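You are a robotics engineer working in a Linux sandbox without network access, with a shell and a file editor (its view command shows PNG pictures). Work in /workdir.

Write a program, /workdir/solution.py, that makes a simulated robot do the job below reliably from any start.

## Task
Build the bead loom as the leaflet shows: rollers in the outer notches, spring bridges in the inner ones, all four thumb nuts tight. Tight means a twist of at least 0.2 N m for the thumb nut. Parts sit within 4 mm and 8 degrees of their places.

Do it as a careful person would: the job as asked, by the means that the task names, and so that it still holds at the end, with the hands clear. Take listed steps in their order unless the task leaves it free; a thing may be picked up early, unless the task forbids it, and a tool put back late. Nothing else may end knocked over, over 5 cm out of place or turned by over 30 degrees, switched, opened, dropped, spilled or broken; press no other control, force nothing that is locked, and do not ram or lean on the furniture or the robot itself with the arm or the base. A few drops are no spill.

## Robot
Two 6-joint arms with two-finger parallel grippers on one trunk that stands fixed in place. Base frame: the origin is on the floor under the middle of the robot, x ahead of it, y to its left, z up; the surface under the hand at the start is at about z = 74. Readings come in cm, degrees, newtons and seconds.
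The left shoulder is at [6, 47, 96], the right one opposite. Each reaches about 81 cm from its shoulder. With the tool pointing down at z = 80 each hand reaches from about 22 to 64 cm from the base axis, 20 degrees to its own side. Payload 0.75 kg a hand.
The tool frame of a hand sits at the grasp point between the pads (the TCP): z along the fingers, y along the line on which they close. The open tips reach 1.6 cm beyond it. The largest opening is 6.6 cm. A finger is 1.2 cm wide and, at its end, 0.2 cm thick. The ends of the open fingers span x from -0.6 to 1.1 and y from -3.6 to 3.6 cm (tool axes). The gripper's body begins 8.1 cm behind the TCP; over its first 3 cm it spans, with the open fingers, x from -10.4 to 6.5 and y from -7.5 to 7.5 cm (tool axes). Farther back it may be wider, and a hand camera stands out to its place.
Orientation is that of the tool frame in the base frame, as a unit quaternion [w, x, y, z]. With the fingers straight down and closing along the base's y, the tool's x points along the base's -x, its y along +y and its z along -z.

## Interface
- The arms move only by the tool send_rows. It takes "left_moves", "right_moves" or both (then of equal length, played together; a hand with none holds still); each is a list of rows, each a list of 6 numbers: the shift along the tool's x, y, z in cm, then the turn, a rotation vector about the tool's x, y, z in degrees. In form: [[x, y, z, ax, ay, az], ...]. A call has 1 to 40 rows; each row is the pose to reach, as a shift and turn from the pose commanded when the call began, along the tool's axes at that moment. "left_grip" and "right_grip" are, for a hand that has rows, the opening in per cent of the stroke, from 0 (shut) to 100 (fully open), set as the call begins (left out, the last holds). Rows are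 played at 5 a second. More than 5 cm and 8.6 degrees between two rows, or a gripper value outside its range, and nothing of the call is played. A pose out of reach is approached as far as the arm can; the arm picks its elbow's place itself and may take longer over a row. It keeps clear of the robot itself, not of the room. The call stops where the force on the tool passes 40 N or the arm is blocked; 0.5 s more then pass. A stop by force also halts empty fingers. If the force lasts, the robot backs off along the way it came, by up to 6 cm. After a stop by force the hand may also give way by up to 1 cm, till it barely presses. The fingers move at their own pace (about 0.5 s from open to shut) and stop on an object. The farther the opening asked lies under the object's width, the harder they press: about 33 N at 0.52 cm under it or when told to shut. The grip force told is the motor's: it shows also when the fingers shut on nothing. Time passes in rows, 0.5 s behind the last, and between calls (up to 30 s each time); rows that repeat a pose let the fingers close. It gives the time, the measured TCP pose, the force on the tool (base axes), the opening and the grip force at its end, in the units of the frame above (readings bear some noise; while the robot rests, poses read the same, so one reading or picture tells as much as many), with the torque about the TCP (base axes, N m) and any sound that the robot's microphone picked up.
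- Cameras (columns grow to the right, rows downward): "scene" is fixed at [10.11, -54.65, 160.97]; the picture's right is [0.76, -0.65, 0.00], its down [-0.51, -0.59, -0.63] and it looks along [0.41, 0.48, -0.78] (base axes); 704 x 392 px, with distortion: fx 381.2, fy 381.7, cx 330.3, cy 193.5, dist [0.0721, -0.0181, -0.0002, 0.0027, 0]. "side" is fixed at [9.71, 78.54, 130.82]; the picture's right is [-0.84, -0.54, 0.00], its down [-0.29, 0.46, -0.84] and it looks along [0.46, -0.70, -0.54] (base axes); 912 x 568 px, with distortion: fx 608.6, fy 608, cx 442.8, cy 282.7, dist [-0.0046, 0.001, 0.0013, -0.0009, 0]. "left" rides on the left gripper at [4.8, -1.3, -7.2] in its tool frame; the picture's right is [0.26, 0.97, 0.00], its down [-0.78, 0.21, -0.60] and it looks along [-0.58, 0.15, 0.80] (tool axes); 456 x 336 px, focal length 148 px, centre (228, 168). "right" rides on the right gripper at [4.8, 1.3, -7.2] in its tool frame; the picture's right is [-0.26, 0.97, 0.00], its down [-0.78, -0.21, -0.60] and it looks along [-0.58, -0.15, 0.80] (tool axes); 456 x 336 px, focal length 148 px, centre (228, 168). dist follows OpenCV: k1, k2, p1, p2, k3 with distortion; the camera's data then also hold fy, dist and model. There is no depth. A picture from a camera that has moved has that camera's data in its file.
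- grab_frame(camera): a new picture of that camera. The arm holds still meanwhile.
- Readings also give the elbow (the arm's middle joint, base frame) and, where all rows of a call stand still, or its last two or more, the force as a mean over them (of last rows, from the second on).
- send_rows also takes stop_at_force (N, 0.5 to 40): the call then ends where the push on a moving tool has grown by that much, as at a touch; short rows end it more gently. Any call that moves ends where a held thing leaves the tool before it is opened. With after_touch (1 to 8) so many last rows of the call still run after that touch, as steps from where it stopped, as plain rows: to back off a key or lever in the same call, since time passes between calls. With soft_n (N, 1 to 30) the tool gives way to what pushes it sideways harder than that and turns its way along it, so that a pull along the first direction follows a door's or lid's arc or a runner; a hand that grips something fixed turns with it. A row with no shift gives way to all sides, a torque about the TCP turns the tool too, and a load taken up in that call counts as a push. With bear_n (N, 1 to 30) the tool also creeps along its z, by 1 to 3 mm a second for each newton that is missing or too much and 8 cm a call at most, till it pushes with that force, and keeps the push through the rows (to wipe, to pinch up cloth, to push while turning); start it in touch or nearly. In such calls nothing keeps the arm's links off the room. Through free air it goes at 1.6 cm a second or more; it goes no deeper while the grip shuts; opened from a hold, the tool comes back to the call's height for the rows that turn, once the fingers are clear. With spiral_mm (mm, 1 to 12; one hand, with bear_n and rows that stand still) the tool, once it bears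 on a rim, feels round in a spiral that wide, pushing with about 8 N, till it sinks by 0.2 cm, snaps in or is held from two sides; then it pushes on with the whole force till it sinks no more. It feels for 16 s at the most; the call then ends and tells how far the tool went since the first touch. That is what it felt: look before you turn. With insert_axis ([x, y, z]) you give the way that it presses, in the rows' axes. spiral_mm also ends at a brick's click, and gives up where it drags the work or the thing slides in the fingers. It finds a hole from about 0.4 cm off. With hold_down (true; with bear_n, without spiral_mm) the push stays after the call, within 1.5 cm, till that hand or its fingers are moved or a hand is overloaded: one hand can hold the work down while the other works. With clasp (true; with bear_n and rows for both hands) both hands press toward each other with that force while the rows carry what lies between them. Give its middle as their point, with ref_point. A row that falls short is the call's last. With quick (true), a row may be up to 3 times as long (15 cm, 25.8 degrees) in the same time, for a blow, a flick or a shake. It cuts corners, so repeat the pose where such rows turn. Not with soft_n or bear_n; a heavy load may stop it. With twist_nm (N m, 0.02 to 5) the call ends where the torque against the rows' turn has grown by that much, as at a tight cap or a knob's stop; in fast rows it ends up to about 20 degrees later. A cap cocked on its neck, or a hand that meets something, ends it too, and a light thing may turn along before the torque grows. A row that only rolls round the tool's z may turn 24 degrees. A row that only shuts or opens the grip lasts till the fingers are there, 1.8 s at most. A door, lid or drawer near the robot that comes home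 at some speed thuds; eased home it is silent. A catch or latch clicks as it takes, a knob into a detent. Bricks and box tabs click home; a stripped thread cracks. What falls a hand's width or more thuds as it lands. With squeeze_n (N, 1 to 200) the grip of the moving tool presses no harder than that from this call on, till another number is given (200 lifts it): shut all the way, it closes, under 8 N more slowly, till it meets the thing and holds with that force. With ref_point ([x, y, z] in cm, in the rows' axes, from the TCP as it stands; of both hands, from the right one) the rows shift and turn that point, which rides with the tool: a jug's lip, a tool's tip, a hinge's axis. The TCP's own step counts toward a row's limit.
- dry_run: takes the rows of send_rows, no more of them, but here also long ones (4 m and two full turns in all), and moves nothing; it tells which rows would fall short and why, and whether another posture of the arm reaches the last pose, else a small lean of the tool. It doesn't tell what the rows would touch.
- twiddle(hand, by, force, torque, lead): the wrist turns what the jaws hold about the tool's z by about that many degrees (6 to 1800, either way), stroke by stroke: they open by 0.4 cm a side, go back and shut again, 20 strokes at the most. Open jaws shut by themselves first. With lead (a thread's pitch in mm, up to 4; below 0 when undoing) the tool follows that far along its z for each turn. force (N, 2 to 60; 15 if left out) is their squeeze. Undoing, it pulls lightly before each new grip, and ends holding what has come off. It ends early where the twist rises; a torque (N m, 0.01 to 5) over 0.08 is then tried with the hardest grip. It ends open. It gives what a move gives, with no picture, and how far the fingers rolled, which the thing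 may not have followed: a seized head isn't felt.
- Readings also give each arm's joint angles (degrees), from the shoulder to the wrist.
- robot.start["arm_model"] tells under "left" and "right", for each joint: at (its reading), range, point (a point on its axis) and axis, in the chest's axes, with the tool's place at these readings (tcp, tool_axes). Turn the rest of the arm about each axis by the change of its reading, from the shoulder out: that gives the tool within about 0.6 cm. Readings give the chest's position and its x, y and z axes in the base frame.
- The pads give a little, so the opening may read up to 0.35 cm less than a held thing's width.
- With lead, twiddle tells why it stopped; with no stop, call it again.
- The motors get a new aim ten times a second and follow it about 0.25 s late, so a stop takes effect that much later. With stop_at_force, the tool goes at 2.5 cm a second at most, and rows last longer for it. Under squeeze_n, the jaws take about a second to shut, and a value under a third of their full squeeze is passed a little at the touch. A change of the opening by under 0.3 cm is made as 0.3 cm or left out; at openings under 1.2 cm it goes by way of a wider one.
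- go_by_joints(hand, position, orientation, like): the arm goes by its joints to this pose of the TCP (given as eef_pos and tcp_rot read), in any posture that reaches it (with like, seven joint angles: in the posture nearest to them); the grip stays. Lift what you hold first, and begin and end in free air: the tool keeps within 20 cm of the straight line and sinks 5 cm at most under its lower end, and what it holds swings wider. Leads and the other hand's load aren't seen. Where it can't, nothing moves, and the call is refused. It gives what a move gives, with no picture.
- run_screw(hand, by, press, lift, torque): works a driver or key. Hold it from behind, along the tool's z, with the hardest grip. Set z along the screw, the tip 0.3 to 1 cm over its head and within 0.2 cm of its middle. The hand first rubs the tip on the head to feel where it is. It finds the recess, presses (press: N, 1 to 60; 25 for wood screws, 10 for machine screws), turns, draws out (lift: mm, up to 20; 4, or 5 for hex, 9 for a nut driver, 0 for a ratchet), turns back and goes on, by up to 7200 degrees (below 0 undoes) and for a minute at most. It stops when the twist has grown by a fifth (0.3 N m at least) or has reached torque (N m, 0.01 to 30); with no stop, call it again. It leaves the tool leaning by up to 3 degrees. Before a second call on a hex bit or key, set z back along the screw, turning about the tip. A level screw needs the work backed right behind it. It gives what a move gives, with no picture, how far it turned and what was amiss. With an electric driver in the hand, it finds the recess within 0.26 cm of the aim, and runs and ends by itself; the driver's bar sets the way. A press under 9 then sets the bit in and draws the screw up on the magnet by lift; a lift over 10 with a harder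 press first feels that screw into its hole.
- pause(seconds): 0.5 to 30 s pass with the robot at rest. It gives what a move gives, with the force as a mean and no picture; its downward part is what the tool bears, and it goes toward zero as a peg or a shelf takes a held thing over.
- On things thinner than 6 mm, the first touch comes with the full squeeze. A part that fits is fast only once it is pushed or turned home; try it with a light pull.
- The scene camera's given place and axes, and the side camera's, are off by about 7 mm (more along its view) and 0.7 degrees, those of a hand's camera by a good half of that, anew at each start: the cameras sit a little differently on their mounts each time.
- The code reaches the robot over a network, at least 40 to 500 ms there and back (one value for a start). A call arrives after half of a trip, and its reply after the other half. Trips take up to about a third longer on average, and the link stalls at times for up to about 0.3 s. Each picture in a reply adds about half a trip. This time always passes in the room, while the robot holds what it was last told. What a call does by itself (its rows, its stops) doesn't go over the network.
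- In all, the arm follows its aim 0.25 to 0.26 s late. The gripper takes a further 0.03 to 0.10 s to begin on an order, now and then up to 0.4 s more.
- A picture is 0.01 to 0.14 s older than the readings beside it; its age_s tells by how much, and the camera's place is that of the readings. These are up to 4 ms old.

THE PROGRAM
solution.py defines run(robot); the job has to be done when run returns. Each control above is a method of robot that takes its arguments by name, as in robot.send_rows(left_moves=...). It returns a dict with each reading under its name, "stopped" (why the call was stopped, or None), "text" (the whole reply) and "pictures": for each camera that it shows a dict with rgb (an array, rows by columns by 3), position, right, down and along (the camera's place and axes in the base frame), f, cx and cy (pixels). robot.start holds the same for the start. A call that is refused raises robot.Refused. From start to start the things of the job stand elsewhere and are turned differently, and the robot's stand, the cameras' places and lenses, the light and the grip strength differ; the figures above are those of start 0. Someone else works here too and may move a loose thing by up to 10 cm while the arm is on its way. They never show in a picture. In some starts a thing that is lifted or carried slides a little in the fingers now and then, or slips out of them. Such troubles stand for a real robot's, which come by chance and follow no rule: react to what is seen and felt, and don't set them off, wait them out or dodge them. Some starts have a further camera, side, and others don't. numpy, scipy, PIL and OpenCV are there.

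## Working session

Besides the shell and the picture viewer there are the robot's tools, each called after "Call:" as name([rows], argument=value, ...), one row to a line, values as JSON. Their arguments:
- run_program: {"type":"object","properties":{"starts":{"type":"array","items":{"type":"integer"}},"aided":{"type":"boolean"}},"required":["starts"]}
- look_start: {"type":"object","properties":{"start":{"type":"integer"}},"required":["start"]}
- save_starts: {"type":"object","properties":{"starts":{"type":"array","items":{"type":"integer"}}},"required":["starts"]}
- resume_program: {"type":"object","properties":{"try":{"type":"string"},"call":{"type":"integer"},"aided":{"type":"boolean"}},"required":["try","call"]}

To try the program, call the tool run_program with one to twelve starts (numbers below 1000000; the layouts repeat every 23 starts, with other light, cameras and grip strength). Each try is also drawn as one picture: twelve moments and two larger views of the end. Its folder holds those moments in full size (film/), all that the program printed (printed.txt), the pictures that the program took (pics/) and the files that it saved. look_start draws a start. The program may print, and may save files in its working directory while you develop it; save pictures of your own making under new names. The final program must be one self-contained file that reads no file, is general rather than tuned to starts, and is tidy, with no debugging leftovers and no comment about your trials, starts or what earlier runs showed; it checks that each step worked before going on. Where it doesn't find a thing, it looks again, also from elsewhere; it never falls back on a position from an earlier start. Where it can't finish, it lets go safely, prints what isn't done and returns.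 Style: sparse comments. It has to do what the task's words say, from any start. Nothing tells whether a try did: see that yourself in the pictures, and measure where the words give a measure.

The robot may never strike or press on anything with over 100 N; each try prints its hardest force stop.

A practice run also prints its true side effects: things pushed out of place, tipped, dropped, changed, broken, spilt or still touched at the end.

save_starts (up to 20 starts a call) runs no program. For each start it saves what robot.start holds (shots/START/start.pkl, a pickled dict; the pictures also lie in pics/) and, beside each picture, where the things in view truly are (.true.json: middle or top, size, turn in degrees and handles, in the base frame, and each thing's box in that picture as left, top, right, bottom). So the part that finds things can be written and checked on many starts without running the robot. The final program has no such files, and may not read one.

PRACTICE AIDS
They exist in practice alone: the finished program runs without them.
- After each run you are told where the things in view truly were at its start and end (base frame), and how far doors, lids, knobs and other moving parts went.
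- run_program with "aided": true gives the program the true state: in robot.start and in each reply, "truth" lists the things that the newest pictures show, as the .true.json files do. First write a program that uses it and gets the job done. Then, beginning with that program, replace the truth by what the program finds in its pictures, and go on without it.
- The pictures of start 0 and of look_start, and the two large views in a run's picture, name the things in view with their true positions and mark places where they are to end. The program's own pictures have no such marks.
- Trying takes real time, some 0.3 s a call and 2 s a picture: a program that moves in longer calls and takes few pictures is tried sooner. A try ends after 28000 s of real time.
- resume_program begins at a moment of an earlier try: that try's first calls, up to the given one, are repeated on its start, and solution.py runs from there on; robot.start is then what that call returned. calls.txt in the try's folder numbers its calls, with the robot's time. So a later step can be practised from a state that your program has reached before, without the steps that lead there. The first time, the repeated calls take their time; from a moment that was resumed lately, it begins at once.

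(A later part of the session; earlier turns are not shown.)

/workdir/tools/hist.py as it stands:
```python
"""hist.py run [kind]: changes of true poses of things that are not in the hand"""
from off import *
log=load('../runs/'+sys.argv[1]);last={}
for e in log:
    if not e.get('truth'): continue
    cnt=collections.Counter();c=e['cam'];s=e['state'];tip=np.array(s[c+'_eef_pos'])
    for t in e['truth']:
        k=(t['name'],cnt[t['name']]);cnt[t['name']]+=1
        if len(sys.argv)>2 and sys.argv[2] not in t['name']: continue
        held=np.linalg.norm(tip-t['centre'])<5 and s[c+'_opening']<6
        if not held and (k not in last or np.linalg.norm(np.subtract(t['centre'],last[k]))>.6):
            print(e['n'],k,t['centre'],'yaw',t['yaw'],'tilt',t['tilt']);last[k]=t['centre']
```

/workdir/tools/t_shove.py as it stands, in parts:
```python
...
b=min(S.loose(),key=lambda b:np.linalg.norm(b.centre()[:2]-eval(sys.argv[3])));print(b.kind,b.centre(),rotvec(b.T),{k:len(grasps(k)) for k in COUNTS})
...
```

View /workdir/runs/022_start126/film.png

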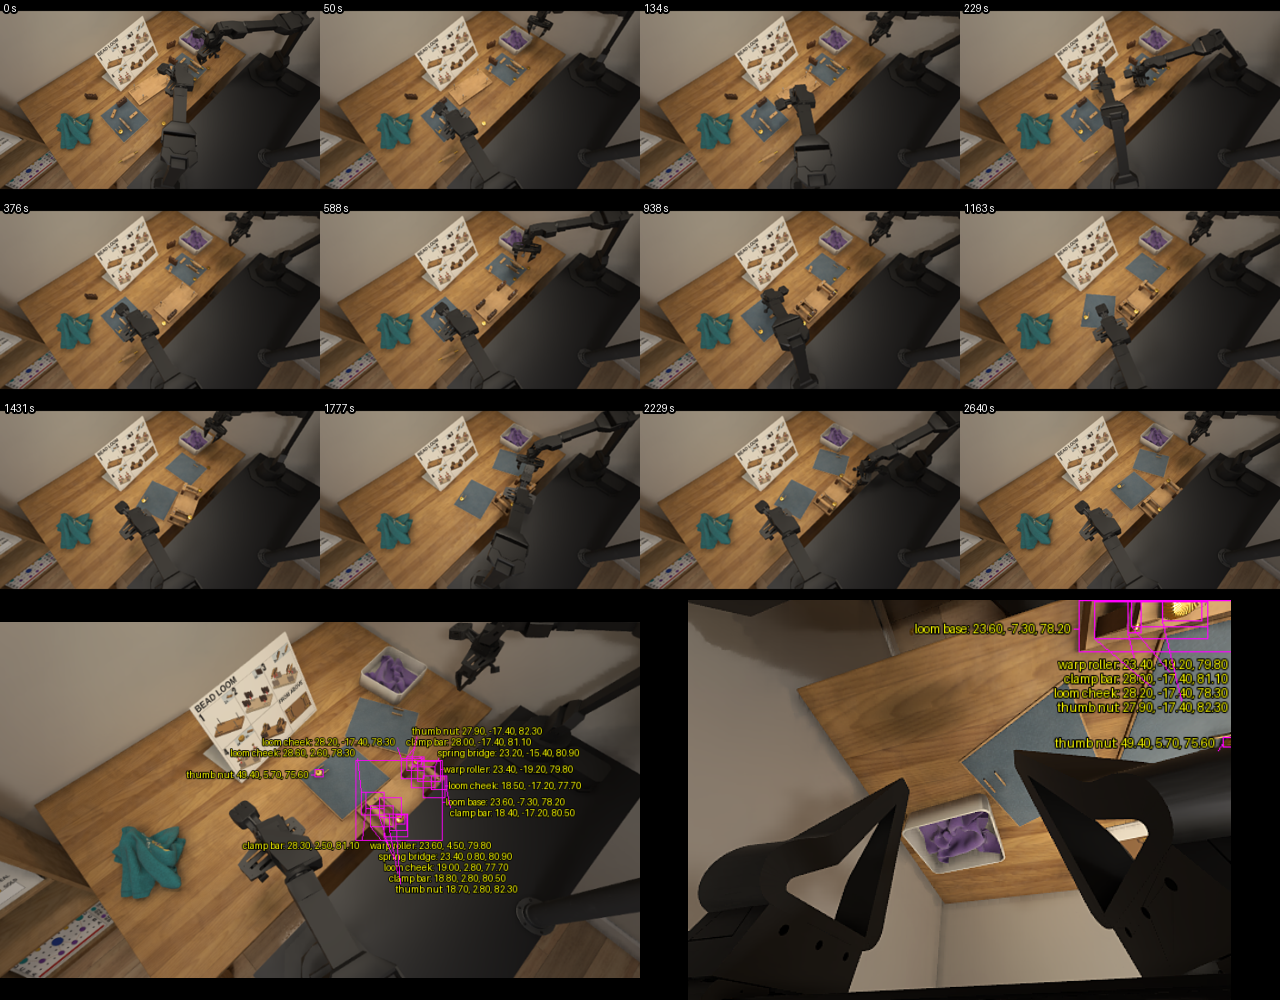

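```bash
cd /workdir/tools && cat sv4.py | head -40; M=r python3 sv4.py ../runs/022_start126 656,665,714,721 2 130,60,330,230 ; python3 hist.py ../runs/022_start126 nut | head -30
```

```text
"""sv4.py run n1,n2.. [scale] : overlay of logged bodies"""
from off import *
log=load('../runs/'+sys.argv[1]);J=job_of(log);ims=[];s=int(sys.argv[3]) if len(sys.argv)>3 else 2
crop=[int(a) for a in sys.argv[4].split(',')] if len(sys.argv)>4 else [0,0,456,336]
for n in map(int,sys.argv[2].split(',')):
    e=min(log,key=lambda e:abs(e['n']-n));v=view_of(J,e);cut=lambda im:im[crop[1]*s:crop[3]*s,crop[0]*s:crop[2]*s]
    mode=os.environ.get('M','o')
    if 'r' in mode: ims.append(cut(overlay(v,[],s,.7)))
    if 'o' in mode: ims.append(cut(overlay(v,bodies_of(e) if e.get('bodies') else [],s,.7)))
    if 'n' in mode: ims.append(cut(cv2.resize(show_label(e['pic']['rgb'],v.prob.argmax(0)),None,fx=s,fy=s,interpolation=0)))
save('a',mosaic(ims,int(os.environ.get('C',2))))
4 ('thumb nut', 0) [28.8, 22.3, 74.7] yaw 161.0 tilt 0
4 ('thumb nut', 1) [42.8, 45.0, 75.6] yaw -45.0 tilt 0
4 ('thumb nut', 2) [36.0, -32.0, 74.8] yaw -147.0 tilt 7
624 ('thumb nut', 0) [28.6, 15.6, 82.9] yaw -164.0 tilt 0
670 ('thumb nut', 0) [27.4, 14.2, 82.9] yaw -163.0 tilt 0
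670 ('thumb nut', 1) [47.7, 36.9, 75.6] yaw -94.0 tilt 5
726 ('thumb nut', 0) [21.2, 11.9, 82.9] yaw -147.0 tilt 0
726 ('thumb nut', 1) [49.4, 24.2, 75.6] yaw -120.0 tilt 8
781 ('thumb nut', 0) [19.4, 11.1, 82.9] yaw -144.0 tilt 0
781 ('thumb nut', 1) [48.7, 20.9, 75.6] yaw -117.0 tilt 10
840 ('thumb nut', 0) [23.9, 3.3, 82.7] yaw -165.0 tilt 1
840 ('thumb nut', 1) [50.6, 21.0, 75.6] yaw -120.0 tilt 10
840 ('thumb nut', 2) [40.5, -41.4, 74.8] yaw 164.0 tilt 7
904 ('thumb nut', 2) [33.6, -16.6, 82.9] yaw -126.0 tilt 1
992 ('thumb nut', 2) [33.2, -16.6, 82.3] yaw -136.0 tilt 1
1060 ('thumb nut', 0) [23.3, 3.1, 82.7] yaw -170.0 tilt 1
1178 ('thumb nut', 0) [22.9, 2.6, 82.6] yaw -171.0 tilt 1
1317 ('thumb nut', 0) [19.6, 1.8, 82.5] yaw -165.0 tilt 3
1317 ('thumb nut', 1) [49.7, 11.6, 75.6] yaw -130.0 tilt 9
1317 ('thumb nut', 2) [32.4, -16.4, 82.5] yaw -128.0 tilt 3
1375 ('thumb nut', 0) [18.7, 2.8, 82.4] yaw -170.0 tilt 3
1375 ('thumb nut', 1) [49.4, 5.7, 75.6] yaw -137.0 tilt 12
1375 ('thumb nut', 2) [28.0, -17.4, 82.3] yaw -139.0 tilt 3
```

```bash
cd /workdir/tools && M=r C=3 python3 sv4.py 022_start126 654,656,665,714,721,1312 3 150,90,290,210
```

```text
(no output)
```

View /workdir/view/a.png

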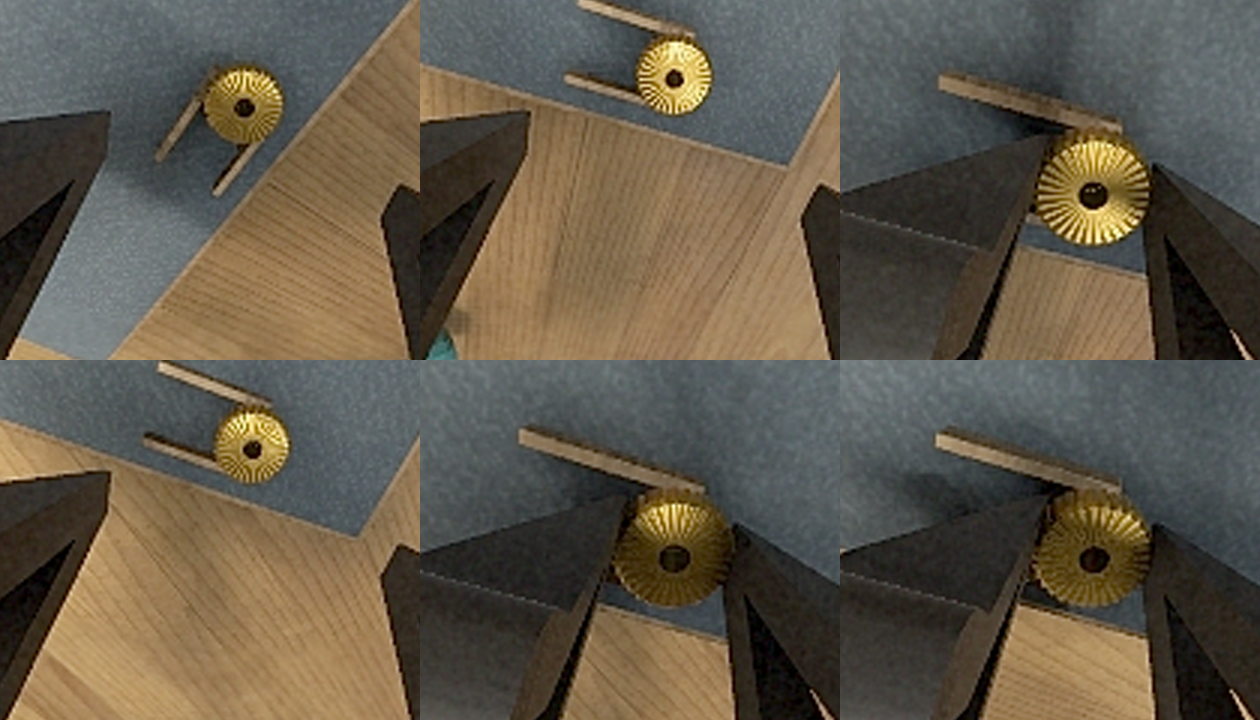

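```bash
cd /workdir && cat src/f_scene.py
```

```text
# ---------------------------------------------------------------- what stands on the table

# the ways that a part can rest, as turns from its upright pose
UPRIGHT, ON_SIDE, ON_END, UPSIDE_DOWN = np.eye(3), rot(X * 90), rot(Y * 90), rot(X * 180)
RESTS = {'cheek': [UPRIGHT, ON_SIDE, ON_END, UPSIDE_DOWN], 'roller': [UPRIGHT], 'bridge': [UPRIGHT, ON_SIDE],
         'bar': [UPRIGHT, ON_SIDE], 'nut': [UPRIGHT, ON_END, UPSIDE_DOWN]}
# the rests in which a part may be set down on its way to a seat, the most useful first
STAGES = {'cheek': [UPRIGHT, ON_END, ON_SIDE], 'roller': [UPRIGHT], 'bridge': [UPRIGHT], 'bar': [UPRIGHT],
          'nut': [UPRIGHT, ON_END]}
CELL, LOW_THINGS = 0.5, 8
AREA = np.arange(14, 92, CELL), np.arange(-76, 76, CELL)


def pooled(views, fields, P):
    """Mean over the views of each one's (for, against) at the points P, with the near views counting most."""
    total, flat = 0, P.reshape(len(P), -1, 3)
    for v, field in zip(views, fields):
        u, depth = v.project(flat)
        weight = v.inside(u, depth) * (15 / np.maximum(np.linalg.norm(flat - v.camera()[:3, 3], axis=-1), 15)) ** 2
        total = total + weight * np.array([sample(f, u) for f in field])
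    return (total[0] / (total.sum(0) + 0.02)).reshape(P.shape[:-1]), total.sum(0).reshape(P.shape[:-1])


def nearest_views(views, point, count):
    """The views that show this point best."""
    def worth(v):
        u, depth = v.project(point + grid(*[[-1.5, 1.5]] * 3).reshape(1, -1, 3))
        return (v.inside(u, depth) * sample(v.clear, u)).mean() / np.linalg.norm(point - v.camera()[:3, 3])
    worths = np.array([worth(v) for v in views])
    return [views[i] for i in np.argsort(-worths)[:count] if worths[i] > 0.3 * worths.max()]


def borne_out(fill, edges):
    return edges > 0.68 or fill > -0.1 and edges > 0.27 and fill + edges > 0.65


class Scene:
    """The base, the mats, the parts, and a map of everything else."""

    def __init__(self, views, before=None):
        self.views, self.parts = list(views), []
        self.base, = self.find_plates('base', 1, PLATE)
        if before:
            same_way = self.base.T[:3, 0] @ before.base.T[:3, 0] > 0
            before.base.T = self.base.T @ pose(R=rot(Z * (0 if same_way else 180)))
            self.base, self.parts = before.base, [b for b in before.parts if b.on]
        self.mats = self.find_plates('mat', 2, MAT)
        self.calibrate([24, 20, 16, 12, 9, 7, 5, 4, 3])
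        self.find_parts(self.views)
        self.find_again(before.loose() if before else [])
        self.calibrate([3, 2, 2])
        self.map_clutter()

    def bodies(self):
        return [self.base] + self.mats + self.parts

    def chocks(self):
        """The rails for a roller on the outer side of each mat."""
        middle = sum(m.T[1, 3] for m in self.mats) / 2
        return [Body('chocks', m.T @ pose([-3.9, 7.5 * np.sign(m.T[1, 3] - middle), MAT])) for m in self.mats]

    def loose(self):
        return [b for b in self.parts if b.on is None]

    def seated(self):
        return [b for b in self.parts if b.on is self.base]

    def lacks(self, kind):
        return sum(b.kind == kind for b in self.parts) < COUNTS[kind]

    def find_plates(self, kind, count, height):
        G = grid(*AREA, [TABLE + height])[:, :, 0]
        share, _ = pooled(self.views, [(v.share(kind), v.share('table')) for v in self.views], G)
        gain, found = (share - 0.4).astype(np.float32), []
        window = grid(*[np.arange(-17, 17.1, CELL)] * 2, [0.5]).reshape(-1, 3)
        yaws = np.arange(-90, 90, 5)
        stamps = [(SHAPES[kind].distance(window @ rot(Z * yaw)) < 0).reshape(69, 69).astype(np.float32) for yaw in yaws]
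        for _ in range(count):
            scores = np.array([cv2.filter2D(gain, -1, stamp) for stamp in stamps])
            k, i, j = np.unravel_index(scores.argmax(), scores.shape)
            found.append(Body(kind, pose([*G[i, j, :2], TABLE], rot(Z * yaws[k]))))
            gain[np.linalg.norm(G - G[i, j], axis=-1) < 18] = -1
        return found

    def floor(self, P):
        """Height of the table, mat or base under these points."""
        z = np.full(len(P), TABLE)
        for body, top in [(m, MAT) for m in self.mats] + [(self.base, PLATE)]:
            z[(np.abs(apply(inv(body.T), P)[:, :2]) < body.shape.high[:2]).all(1)] = TABLE + top
        return z

    def resting(self, kind, R, point):
        """The pose in which a part with these axes lies over this point."""
        shape = SHAPES[kind]
        P = (shape.edges[::3, :3] - shape.middle) @ R.T + [*point[:2], 0]
        return pose([*point[:2], (self.floor(P) - P[:, 2]).max()] - R @ shape.middle, R)

    def prior(self, body, across=1.0, turn=15.0):
        """What is known of a pose without a picture: it lies level, unless it is perched or leans on an edge."""
        if body.kind not in COUNTS:
            level = pose([*body.T[:2, 3], TABLE], frame(body.T[:3, 1], Z))
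            return level, [across, across, 0.02, 0.05, 0.05, turn], np.eye(3)
        R = body.T[:3, :3]
        up = R[2] * [0, 1, 1] if body.kind == 'roller' else max(np.r_[np.eye(3), -np.eye(3)], key=R[2].dot)
        if body.kind == 'nut' and not up[2]:
            up = R[2] * [1, 1, 0]
        lean = np.cross(R @ unit(up), Z)
        level = self.resting(body.kind, rot(unit(lean) * angle(R @ up, Z)) @ R, body.centre())
        if body.T[2, 3] > level[2, 3] + 1.8:
            return body.T, [0.3, 0.3, 0.2, 4, 4, 6], np.eye(3)
        rim = apply(level, (body.shape.corners - body.shape.middle) * 1.25 + body.shape.middle)
        if np.ptp(self.floor(rim)) > 0:
            return body.T, [across, across, 0.3, 10, 10, turn], np.eye(3)
        return level, [across, across, 0.08, 2, 2, turn], np.eye(3)

    def calibrate(self, reaches):
        for reach in reaches:
            priors = {b: self.prior(b, 3.0) for b in [self.base] + self.mats + self.loose()}
            adjust(self.views, list(priors) + self.seated(), priors, [reach], calibrate=True)

    def judge(self, body, views, votes):
        """The area (cm2) by which the views bear a part out, that as a share of its own, and its edges' share."""
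        gain = area = weights = 0
        for v, (pro, contra) in zip(views, votes):
            m = v.mask(body) > 0
            depth = max(v.project(apply(body.pose(v), body.shape.middle))[1], 4)
            weight = np.linalg.norm(body.centre() - v.camera()[:3, 3]) ** -2
            gain += (pro[m].sum() - contra[m].sum()) * (depth / v.f) ** 2 * weight
            area += (pro[m].sum() + contra[m].sum()) * (depth / v.f) ** 2 * weight
            weights += weight
        found, length = np.sum([v.support(body, self.bodies()) for v in views], 0)
        return gain / weights, gain / (area + 0.1 * weights), found / (length + 1)

    def locate(self, kind, point, views, guess=None):
        """The pose in which a part near this point fits the views best, with its judgement."""
        shape, step = SHAPES[kind], 0.3
        views = nearest_views(views, point, 5)
        votes = [v.votes(kind, self.parts) for v in views]
        if not views:
            return None, (0, 0, 0)
        slide = int((0.5 * shape.radius + 0.6) / step)
        span = np.arange(-slide - shape.radius // step - 2, slide + shape.radius // step + 3) * step
        G = grid(point[0] + span, point[1] + span, TABLE + np.arange(0, 10, step))
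        share, seen = pooled(views, votes, G)
        gain = (share - 0.5) * np.minimum(seen * 20, 1)
        slides = grid(*[np.arange(-slide, slide + 1)] * 2, [0]).reshape(-1, 3)
        tries = []
        for rest in RESTS[kind] + [rot(X * 35)] * (kind == 'nut'):
            turns = []
            for yaw in range(0, 360, 15) if kind != 'nut' else range(0, 360 if abs(rest[2, 2]) < 0.9 else 1, 30):
                R = rot(Z * yaw) @ rest
                cells = np.round((apply(self.resting(kind, R, point), shape.filling) - G[0, 0, 0]) / step).astype(int)
                scores = gain[tuple((cells + slides[:, None]).T)].mean(0)
                turns.append((scores.max(), self.resting(kind, R, point + step * slides[scores.argmax()])))
            turns.sort(key=lambda t: -t[0])
            other = [t for t in turns if 70 < gap(t[1], turns[0][1])[1] and t[0] > turns[0][0] - 0.1]
            tries += turns[:1] + other[:1] * (rest is not UPRIGHT)
        results = []
        tries += [] if guess is None else [(max(t[0] for t in tries), guess)]
        for score, T in tries:
            if score > max(t[0] for t in tries) - 0.3:
                body = Body(kind, T)
                for reach in (7, 5, 3, 2):
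                    adjust(views, [body], {body: self.prior(body)}, [reach], self.bodies(), play=0)
                results.append((body, self.judge(body, views, votes)))
        most = max(r[1][0] for r in results)
        return max(results, key=lambda r: max(r[1][0], 0) / max(most, 0.5) + 0.5 * r[1][1] + r[1][2]
                   + 0.1 * (r[0].T[2, 2] > 0.6))

    def find_parts(self, views):
        """Adds the missing parts that these views show."""
        fields = [(v.share('table', 'mat', 'base'), v.share('other', 'leaflet')) for v in views]
        top = ndimage.uniform_filter(pooled(views, fields, grid(*AREA, [TABLE])[:, :, 0])[0], 25) > 0.3
        for kind in COUNTS:
            G = grid(*AREA, [TABLE + MAT / 2 + SHAPES[kind].middle[2] + (kind == 'roller')])[:, :, 0]
            untried, failures = top.copy(), 0
            while self.lacks(kind) and failures < 3:
                share, _ = pooled(views, [v.votes(kind, self.parts) for v in views], G)
                share = ndimage.gaussian_filter(share, 1.0 if kind == 'nut' else 1.8) * untried
                peak = G[np.unravel_index(share.argmax(), share.shape)]
                if share.max() < 0.15:
                    break
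                body, (_, fill, edges) = self.locate(kind, peak, views)
                untried[np.linalg.norm(G - peak, axis=-1) < 1.5] = 0
                if borne_out(fill, edges):
                    self.parts.append(body)
                else:
                    failures += 1

    def find_again(self, parts):
        """Looks for the parts that are still missing where they were seen last."""
        for part in parts:
            if self.lacks(part.kind) and self.room(part.centre()[None])[0] > 0.2:
                body, (_, fill, edges) = self.locate(part.kind, part.centre(), self.views, part.T)
                if borne_out(fill + 0.2, edges + 0.05):
                    self.parts.append(body)

    def find_leaflet(self):
        """Fits the leaflet, beginning with the line along which it meets the table."""
        G = grid(*AREA, [TABLE + 0.5])[:, :, 0]
        paper = pooled(self.views, [(v.share('leaflet'), v.share('table', 'mat')) for v in self.views], G)[0] > 0.7
        foot = G[paper & (np.cumsum(paper, 0) == 1)]
        if len(foot) < 20:
            raise Trouble('the leaflet is not in sight')
        a, b = (np.median(half, 0) for half in np.array_split(foot[foot[:, 1].argsort()], 2))
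        leaflet = Body('leaflet', pose((a + b) / 2, frame(b - a, Z) @ rot(Y * 28)))
        for reach in (30, 24, 18, 12, 8, 6, 5):
            adjust(self.views, [leaflet], {leaflet: (leaflet.T, [3, 3, 0.3, 0.5, 5, 5], np.eye(3))}, [reach], play=0)
        return leaflet

    def map_clutter(self):
        """Distances from the low things around, by carving away all that the views see through."""
        G = grid(AREA[0][::2], AREA[1][::2], TABLE + np.arange(0.5, LOW_THINGS))
        solids = [v.share('other', 'leaflet') for v in self.views]
        share, seen = pooled(self.views, [(s * v.clear, (1 - s) * v.clear) for s, v in zip(solids, self.views)], G)
        bare = (share[:, :, 0] < 0.5) & (seen[:, :, 0] > 0.02)
        middle = np.abs(G[0, :, 0, 1] - self.base.T[1, 3]) < 35
        self.front = G[np.argmax(bare[:, middle].mean(1) > 0.7), 0, 0, 0]
        solid = np.cumprod(share * (seen + 0.02) >= 0.8 * seen, axis=2) > 0
        solid[G[:, 0, 0, 0] < self.front + 4] = False
        solid = np.pad(ndimage.binary_opening(solid, np.ones((2, 2, 1))), [(0, 0), (0, 0), (0, 8)])
        self.field = ndimage.distance_transform_edt(~solid) - ndimage.distance_transform_edt(solid) + solid - 0.5
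        self.corner, self.leaflet = G[0, 0, 0].copy(), self.find_leaflet()

    def clutter(self, P):
        low = ndimage.map_coordinates(self.field, (P - self.corner).T, order=1, mode='nearest')
        return np.minimum(low, self.leaflet.shape.distance(apply(inv(self.leaflet.T), P)) - 0.7)

    def room(self, P, skip=None):
        """How far each of these points is from everything but the part that is skipped."""
        d = np.minimum(P[:, 2] - TABLE, self.clutter(P))
        for body in self.bodies() + self.chocks():
            if skip not in (body, body.on or body) and not isinstance(body.on, Chain):
                Q = apply(inv(body.pose()), P)
                near = np.maximum(body.shape.low - Q, Q - body.shape.high).max(1) < np.minimum(d, 5)
                if near.any():
                    d[near] = np.minimum(d[near], body.shape.distance(Q[near]))
        return d

    def in_sight(self, body, view):
        """The share of a part's picture that is its own kind, or None where the view doesn't tell."""
        u, depth = view.project(apply(body.pose(view), body.shape.filling))
        pro, contra = (sample(f, u[None])[0] * view.inside(u, depth) for f in view.votes(body.kind))
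        return pro.sum() / (pro + contra).sum() if (pro + contra).mean() > 0.5 and depth.max() < 35 else None

    def update(self, view):
        """Fits a new view, and with it the things that it shows. Tells whether the base is where it is believed."""
        seen = {b: self.in_sight(b, view) for b in self.loose()}
        tool, poses = view.tool, {b: b.T for b in self.bodies()}
        for search in (False, True):
            if search:
                adjust([view], [self.base], {self.base: self.prior(self.base, 3)}, [24, 18, 13, 10], self.bodies(), play=0)
            priors = {b: self.prior(b, 0.2, 3) for b in self.loose() if seen[b] is not None}
            priors[self.base] = self.prior(self.base, 0.5, 3)
            priors.update({m: self.prior(m, 0.1, 0.3) for m in self.mats})
            adjust([view], list(priors) + self.seated(), priors, [8, 5, 3, 2, 2], self.bodies())
            found, length = view.support(self.base, self.bodies())
            if found > 0.4 * length - 15:
                self.parts = [b for b in self.parts if seen.get(b) is None or seen[b] > 0.2
                              or np.dot(view.support(b, self.bodies()), (1, -0.5)) > -5]
                return True
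            view.tool = tool
            for body, T in poses.items():
                body.T = T
        return False

    def free_spots(self, radius, skip):
        """Level spots on the table, the mats or the base's middle with this much room around them."""
        G = grid(np.arange(self.front + 6, 62, 1.5), np.arange(-46, 46, 1.5), [0.0]).reshape(-1, 3)
        G[:, 2] = self.floor(G)
        ring = np.array([heading(a) * r for a in range(0, 360, 30) for r in (0.5, 1)])
        P = (G[:, None] + radius * ring).reshape(-1, 3)
        level = (self.floor(P) == P[:, 2]).reshape(len(G), -1).all(1)
        for chocks in self.chocks():
            level &= np.linalg.norm(G - chocks.centre(), axis=1) > radius + 4
        G = G[level]
        P = (G[:, None] + (radius + 1.2) * ring + 1.2 * Z).reshape(-1, 3)
        return G[(self.room(P, skip).reshape(len(G), -1) > 1.0).all(1) & (self.room(G + 1.2 * Z, skip) > 1.0)]
```

```bash
cd /workdir && grep -v "checkpoint\|misfit\|held\|seen" runs/022_start123/dev.txt | cut -c1-200 | head -40; cat nets/label22.log | tail -3
```

```text
[44 75s] survey 16 base [48.29  8.48  9.14] stretch 68.1 front 29.0 [[47.9, 7.5, 8.0]] [-0.2  0.  -0.   4.   1.4 -1.2] [ 2.2  0.7 -0.6 -3.  -4.5  1.9]
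[104 208s] survey 16 base [36.95  1.74 87.03] stretch 53.1 front 29.0 [[36.4, 1.1, 86.0]] [-0.2  0.2  0.   4.   1.1 -1. ] [ 2.1  0.8 -0.9 -3.  -4.3  1.9]
[109 236s] inspect cheek [ 64.59 -19.27  77.48] up [0.01 0.01 1.  ] moved [  0.14 179.97] fix [ 0.09 -0.24  0.17 -0.52 -0.75 -0.1 ]
[109 236s] take right cheek tilt 16 cost 12 w 1.8 q [ 24. -15.  26.   3.  64. 117.]
[133 273s] SEATED cheek [-10.    4.8] truth (array([-0.06,  0.01, -0.05]), 0.0, 0)
[139 286s] inspect cheek [71.52 40.42 76.66] up [ 0.01 -0.    1.  ] moved [0.05 0.56] fix [-0.07 -0.07  0.14 -0.18  0.17  0.31]
[139 286s] take left cheek tilt 24 cost 30 w 1.8 q [ -3. -19.  36.  -9.  51. -70.]
[164 328s] SEATED cheek [10.   4.8] truth (array([-0.  , -0.09, -0.05]), 0.0, 0)
[169 346s] inspect cheek [65.16 40.91 76.48] up [ 0.01 -0.    1.  ] moved [  3.99 118.69] fix [-0.18 -0.03 -0.01  0.15  0.11 -0.01]
[169 346s] take left cheek tilt 1 cost 0 w 1.8 q [ -5. -13.  21.  -1.  82. -97.]
[196 395s] SEATED cheek [10.  -4.8] truth (array([-0.03, -0.12, -0.05]), 0.0, 0)
[204 426s] inspect cheek [ 71.45 -31.53  74.69] up [-0.01  1.   -0.  ] moved [0.19 0.81] fix [-0.21 -0.04  0.1   0.29 -0.81  0.17]
[205 443s]     push err [-0.09  0.22 -0.53] F [-0.5, -0.2, -1.9]
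[206 450s]     push err [0.04 0.28 0.3 ] F [-0.7, -0.2, 1.4]
[208 454s]     push err [-0.03  0.05 -0.05] F [-4.4, -1.4, 2.5]
[210 464s]     push err [-0.18  0.52 -0.08] F [-6.5, -1.0, 3.6]
[211 465s]     push err [-0.3   0.13 -0.93] F [10.8, 3.3, -4.0]
[212 467s] SHOVE True cheek [  2.15  -3.14   0.24  -0.    -0.   -89.48]
[216 476s] inspect cheek [ 74.17 -35.65  74.8 ] up [-0.03  1.   -0.  ] moved [ 0.93 10.08] fix [-0.08  0.04 -0.13  0.2   0.31  0.11]
[217 494s]     push err [0.07 0.04 0.22] F [-7.1, -2.3, 1.2]
[219 497s]     push err [-0.06 -0.02 -0.05] F [-6.9, -2.8, 2.4]
[220 501s]     push err [-0.02  0.01 -0.08] F [-8.7, -2.9, 2.2]
[221 502s]     push err [-0.06  0.03 -0.51] F [10.4, 3.3, -4.4]
[222 504s] SHOVE True cheek [ 2.5  -0.14  0.2   0.    0.   -0.  ]
[226 520s] inspect cheek [ 77.11 -35.94  74.8 ] up [ 0.01  1.   -0.  ] moved [0.53 1.95] fix [-0.41  0.11  0.19  0.19  0.41  0.31]
[227 531s]     push err [-0.09 -0.18 -0.51] F [1.9, 0.7, -2.3]
[228 534s]     push err [0.12 0.24 0.26] F [-5.4, -1.6, 1.6]
[230 537s]     push err [-0.07  0.1  -0.09] F [-5.4, -1.1, 2.5]
[231 544s]     push err [-0.16 -0.02 -0.11] F [-8.2, -1.5, 2.4]
[232 545s]     push err [ 0.37 -0.59 -0.18] F [11.8, 3.6, -2.3]
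[233 547s] SHOVE True cheek [  1.61  -0.44   0.12   0.    -0.   -28.15]
[233 547s] TROUBLE there is no way to take a cheek
[278 631s] survey 16 base [36.9   1.72 87.04] stretch 53.1 front 29.0 [[36.4, 1.1, 86.0]] [-0.3  0.1  0.1  4.   1.1 -1.2] [ 2.3  0.9 -1.  -3.1 -4.1  2. ]
[278 631s] TROUBLE there is no way to take a cheek
[320 730s] survey 16 base [36.84  1.67 87.03] stretch 53.0 front 29.0 [[36.4, 1.1, 86.0]] [-0.4  0.1  0.1  4.   1.1 -1.3] [ 2.3  0.8 -0.8 -3.1 -4.1  2. ]
[320 730s] TROUBLE there is no way to take a cheek
[362 827s] survey 16 base [36.9   1.71 87.08] stretch 53.1 front 29.0 [[36.4, 1.1, 86.0]] [-0.3  0.1  0.1  4.   1.2 -1.2] [ 2.2  0.9 -1.  -3.1 -4.1  1.9]
[362 827s] TROUBLE there is no way to take a cheek
[404 925s] survey 16 base [36.84  1.69 87.03] stretch 53.0 front 29.0 [[36.4, 1.1, 86.0]] [-0.4  0.1  0.1  4.   1.2 -1.3] [ 2.2  0.8 -0.8 -3.  -4.1  2. ]
[404 925s] TROUBLE there is no way to take a cheek
```

```bash
cd /workdir && for s in 116 130 133; do echo == $s; grep -B22 "TROUBLE the bridge" runs/022_start$s/dev.txt | grep -v checkpoint | cut -c1-150 | awk '/take/{f=1} f||/held/||NR%3==0'; done
```

```text
== 116
[492 1100s]     misfit [ 0.1   0.06 -0.01  0.19  0.01 -0.03] F [-2.0, 2.1, 5.1]
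[503 1128s] inspect bridge [ 44.92 -22.76  76.33] up [-0.01 -0.01  1.  ] moved [0.15 0.88] fix [ 0.05 -0.04 -0.07 -0.06  0.    0.01]
[503 1128s] take right bridge tilt 1 cost 0 w 1.2 q [ 32. -42.  80.  -0.  52.  32.]
[509 1138s]   held [-0.06 -0.02  0.33  0.39 -1.29  0.25] support [146. 203.] fill 0.98 open 1.1
[511 1144s]     misfit [-0.18  0.15  2.56 -0.88  0.08  0.22] F [0.9, 1.7, 1.1]
[515 1152s]     misfit [ 0.11 -0.07  0.76 -0.2  -0.15  0.35] F [-1.3, -2.5, 6.0]
[516 1154s]     misfit [ 0.13 -0.09  0.75 -0.19 -0.26  0.34] F [-1.6, -3.3, 9.3]
[519 1157s]     misfit [ 0.08 -0.05  0.75 -0.23 -0.33  0.21] F [-3.9, -6.0, 3.7]
[523 1165s]     misfit [ 0.03 -0.02  0.8  -0.07 -0.15  0.01] F [-1.0, -1.5, 4.2]
[524 1167s]     misfit [ 0.06 -0.02  0.79 -0.18 -0.16  0.13] F [-2.8, -3.5, 9.3]
[527 1170s]     misfit [ 0.07 -0.04  0.75 -0.18 -0.28  0.32] F [-3.3, -4.5, 3.5]
[534 1181s]     misfit [ 0.04 -0.28  0.78 -0.27 -0.22  0.09] F [-0.1, -1.4, 6.5]
[535 1184s]     misfit [ 0.07 -0.29  0.76 -0.38 -0.35  0.32] F [-0.5, -2.3, 14.9]
[538 1186s]     misfit [ 0.02 -0.15  0.63 -0.21 -0.38  0.11] F [-0.7, -1.7, 3.6]
[545 1198s]     misfit [ 0.11  0.02  0.77 -0.2  -0.13  0.47] F [-1.1, -2.7, 5.2]
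[546 1200s]     misfit [ 0.11  0.01  0.74 -0.2  -0.13  0.47] F [-3.8, -7.8, 10.7]
[549 1203s]     misfit [ 0.04  0.01  0.75 -0.26 -0.25  0.37] F [-4.6, -7.0, 3.7]
[549 1203s] TROUBLE the bridge does not go into its seat
== 130
[283 606s]     misfit [ 0.05  0.02 -0.05 -0.11 -0.01 -0.12] F [-2.5, -1.4, 7.2]
[293 627s] inspect bridge [ 44.55 -32.98  76.34] up [0.02 0.   1.  ] moved [0.15 2.18] fix [ 0.01  0.04 -0.04  0.06  0.17  0.04]
[293 627s] take right bridge tilt 1 cost 0 w 1.2 q [ 20. -48.  93.   0.  46.  19.]
[300 637s]   held [-0.1  -0.02  0.35  0.35 -0.9   0.23] support [142. 179.] fill 0.97 open 1.08
[302 643s]     misfit [ 0.01 -0.11  2.38 -0.59  0.27  0.12] F [1.4, 0.6, 1.2]
[308 653s]     misfit [ 0.05 -0.09  0.65 -0.28 -0.46 -0.34] F [-0.1, -1.0, 4.9]
[309 655s]     misfit [ 0.06 -0.13  0.65 -0.52 -0.35 -0.34] F [-2.1, -2.4, 8.9]
[312 658s]     misfit [ 0.04 -0.09  0.67 -0.42 -0.41 -0.56] F [-3.2, -3.6, 3.4]
[316 666s]     misfit [ 0.14 -0.16  0.71 -0.42 -0.45  0.27] F [-0.5, 1.1, 4.1]
[317 668s]     misfit [ 0.18 -0.19  0.68 -0.53 -0.46  0.16] F [-1.8, -2.0, 11.7]
[320 671s]     misfit [ 0.11 -0.09  0.7  -0.38 -0.31  0.12] F [-2.8, -3.3, 1.9]
[325 681s]     misfit [ 0.04 -0.25  0.69 -0.44 -0.2  -0.14] F [1.0, 0.1, 7.4]
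[326 683s]     misfit [ 0.07 -0.29  0.67 -0.55 -0.32 -0.02] F [-0.2, -1.7, 11.4]
[329 686s]     misfit [ 0.03 -0.18  0.68 -0.3  -0.27 -0.06] F [-4.6, -4.7, 4.6]
[333 694s]     misfit [ 0.19 -0.02  0.72 -0.42 -0.38  0.04] F [-0.4, -1.0, 2.8]
[334 696s]     misfit [ 0.23 -0.05  0.68 -0.53 -0.49  0.27] F [-0.4, 0.0, 8.5]
[337 699s]     misfit [ 0.17 -0.03  0.7  -0.31 -0.3   0.36] F [-1.3, -1.7, 1.5]
[337 699s] TROUBLE the bridge does not go into its seat
== 133
[310 556s]   held [-0.04 -0.   -0.08 -0.43  0.97  0.12] support [136. 178.] fill 0.98 open 1.09
[312 558s]     misfit [ 0.06  0.38  0.76 -0.72  0.27  0.18] F [0.3, -0.1, -3.5]
[320 567s]     misfit [ 0.02  0.04  0.45  0.3  -0.42  0.02] F [-1.8, 2.6, 11.4]
[325 574s]     misfit [0.08 0.21 1.15 0.25 0.03 0.3 ] F [1.2, -0.9, -2.5]
[331 580s]     misfit [-0.01 -0.05  0.44  0.5  -0.4   0.15] F [-6.5, 6.9, 13.2]
[336 587s]     misfit [ 0.07  0.22  0.85  0.14 -0.1   0.26] F [1.0, 0.6, -2.9]
[342 596s]     misfit [ 0.1   0.31  0.45  0.55 -0.44  0.41] F [-0.8, 2.3, 11.2]
[346 600s]     misfit [ 0.09  0.26  0.41  0.67 -0.41  0.58] F [-0.3, 2.5, 10.6]
--
[424 741s]     misfit [ 0.    0.07  0.39  0.49 -0.16 -0.01] F [-2.5, 2.5, 13.4]
[426 742s]   held [-0.01 -0.   -0.04 -0.1   1.18  0.26] support [137. 173.] fill 0.97 open 1.09
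[430 748s]     misfit [0.01 0.05 0.51 0.05 0.05 0.26] F [1.0, -0.7, 2.5]
[434 754s]     misfit [-0.01  0.21  0.39  0.55 -0.44  0.45] F [-2.1, 1.8, 10.2]
[437 756s]   held [-0.02 -0.01 -0.02  0.16  0.7   0.21] support [132. 173.] fill 0.95 open 1.09
[437 756s]     misfit [ 0.03  0.28  0.88 -0.67 -0.39 -0.04] F [1.1, -0.6, -3.1]
[443 764s]     misfit [ 0.05  0.03  0.45  0.96 -0.52  0.2 ] F [-4.6, 4.3, 10.0]
[448 770s]     misfit [ 0.01  0.09  0.89  0.33 -0.31  0.38] F [0.6, 0.3, -4.1]
[455 780s]   held [ 0.07  0.03  0.07 -0.49  1.09 -1.03] support [143. 176.] fill 0.96 open 1.09
```

```bash
cd /workdir/tools && cat t_why.py t_shove.py | cut -c1-260; M=o C=2 python3 sv4.py 022_start116 519,549 2 60,20,400,260; cp ../view/a.png ../view/b.png;  M=o C=2 python3 sv4.py 022_start133 320,331 2 60,20,400,260; python3 -c "
import cv2,numpy as np
cv2.imwrite('../view/a.png',np.vstack([cv2.imread('../view/b.png'),cv2.imread('../view/a.png')]))"; grep "SEATED" ../runs/022_start133/dev.txt | head -8; grep "SEATED" ../runs/022_start116/dev.txt | head -9
```

```text
from off import *
log=load('../runs/'+sys.argv[1]);J=job_of(log);k=int(sys.argv[2]);es=[e for e in log if e.get('survey')][20*k:20*k+20];S=scene_of(J,es)
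b=min(S.loose(),key=lambda b:np.linalg.norm(b.centre()[:2]-eval(sys.argv[3])));print(b.kind,b.centre(),'axes',b.T[:3,:3].T.round(2).tolist(),'mats',[(m.T[:2,3].round(1),rotvec(m.T)[2].round()) for m in S.mats])
for a in J.arms:
    o,c,h=takings(a,b,[]);print(a.name,len(o))
    for j in np.argsort(c)[:int(os.environ.get('N',25))]:
        g=o[j];T=b.T@g.T;P,need=hand_points(g.opening);Q=apply(T,P);r=S.room(Q,b)-need;i=r.argmin()
        print('  cost %.0f gc %.0f w %.1f tilt %.0f bank %.2f spare %.2f'%(c[j],g.cost,g.width,tilt(T),T[2,1],spare_room(S,T,g.opening,b,b.T)),'worst',P[i].round(1),Q[i].round(1),'clutter %.1f'%S.clutter(Q[i][None])[0],a.joints(T).round())
c=b.centre();G=grid(np.arange(c[0]-14,c[0]+14,2),np.arange(c[1]+16,c[1]-17,-1),TABLE+np.arange(.5,12,1));h=(S.room(G.reshape(-1,3)).reshape(G.shape[:3])<.1).sum(2)
for x,r in list(zip(G[:,0,0,0],h))[::-1]: print('%5.1f'%x,''.join('%x'%v if v else '.' for v in r))
from off import *
log=load('../runs/'+sys.argv[1]);J=job_of(log);k=int(sys.argv[2]);es=[e for e in log if e.get('survey')][20*k:20*k+20];S=scene_of(J,es)
b=min(S.loose(),key=lambda b:np.linalg.norm(b.centre()[:2]-eval(sys.argv[3])));print(b.kind,b.centre(),rotvec(b.T),{k:len(grasps(k)) for k in COUNTS})
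S.parts=[p for p in S.parts if p is b or p.kind!=b.kind or p.on]
for it in range(2):
    t=time.process_time();print('now',taking_cost(S,J.arms,b,b.T),[J.plan(a,b)[0] for a in J.arms],time.process_time()-t)
    t=time.process_time();c,a,op,P,T=best_shove(S,J.arms,b);print('cpu',time.process_time()-t,c,a and a.name,op)
    if a: print(offset(b.T,T,b.shape.middle),tilt(P[0]),a.joints(P[0]),a.joints(P[-1]),'tips',apply(P[0],TIP),apply(P[1],TIP),apply(P[-1],TIP));b.T=T
[129 258s] SEATED cheek [-10.   -4.8] truth (array([-0.05, -0.13, -0.05]), 0.0, 0)
[163 311s] SEATED cheek [10.  -4.8] truth (array([-0.04,  0.1 , -0.05]), 1.0, 0)
[194 362s] SEATED cheek [-10.    4.8] truth (array([ 0.01,  0.16, -0.05]), -1.0, 0)
[231 436s] SEATED cheek [10.   4.8] truth (array([ 0.02,  0.01, -0.05]), 0.0, 0)
[258 477s] SEATED roller [11.9  0. ] truth (array([-0.03,  0.06, -0.01]), 0.0, 15)
[285 520s] SEATED roller [-11.9   0. ] truth (array([ 0.05, -0.16,  0.09]), 0.0, 6)
[532 922s] SEATED bridge [-8.1  0. ] truth (array([ 0.09, -0.09,  0.04]), 0.0, 0)
[565 975s] SEATED bridge [8.1 0. ] truth (array([0.  , 0.11, 0.04]), 0.0, 0)
[252 610s] SEATED cheek [10.   4.8] truth (array([-0.03, -0.13, -0.05]), 0.0, 0)
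[284 674s] SEATED cheek [-10.    4.8] truth (array([ 0.03,  0.09, -0.05]), -1.0, 0)
[316 735s] SEATED cheek [10.  -4.8] truth (array([-0.13, -0.1 , -0.05]), 0.0, 0)
[350 797s] SEATED cheek [-10.   -4.8] truth (array([ 0.04,  0.03, -0.05]), 0.0, 0)
[432 983s] SEATED roller [11.9  0. ] truth (array([-0.13, -0.07, -0.01]), 0.0, 135)
[463 1043s] SEATED roller [-11.9   0. ] truth (array([0.03, 0.06, 0.09]), -1.0, 128)
[498 1113s] SEATED bridge [8.1 0. ] truth (array([-0.05, -0.06,  0.04]), 0.0, 0)
[647 1409s] SEATED bridge [-8.1  0. ] truth (array([ 0.07, -0.14,  0.04]), -1.0, 0)
[680 1476s] SEATED bar [-10.    4.8] truth (array([-0.05, -0.02, -0.02]), 0.0, 0)
```

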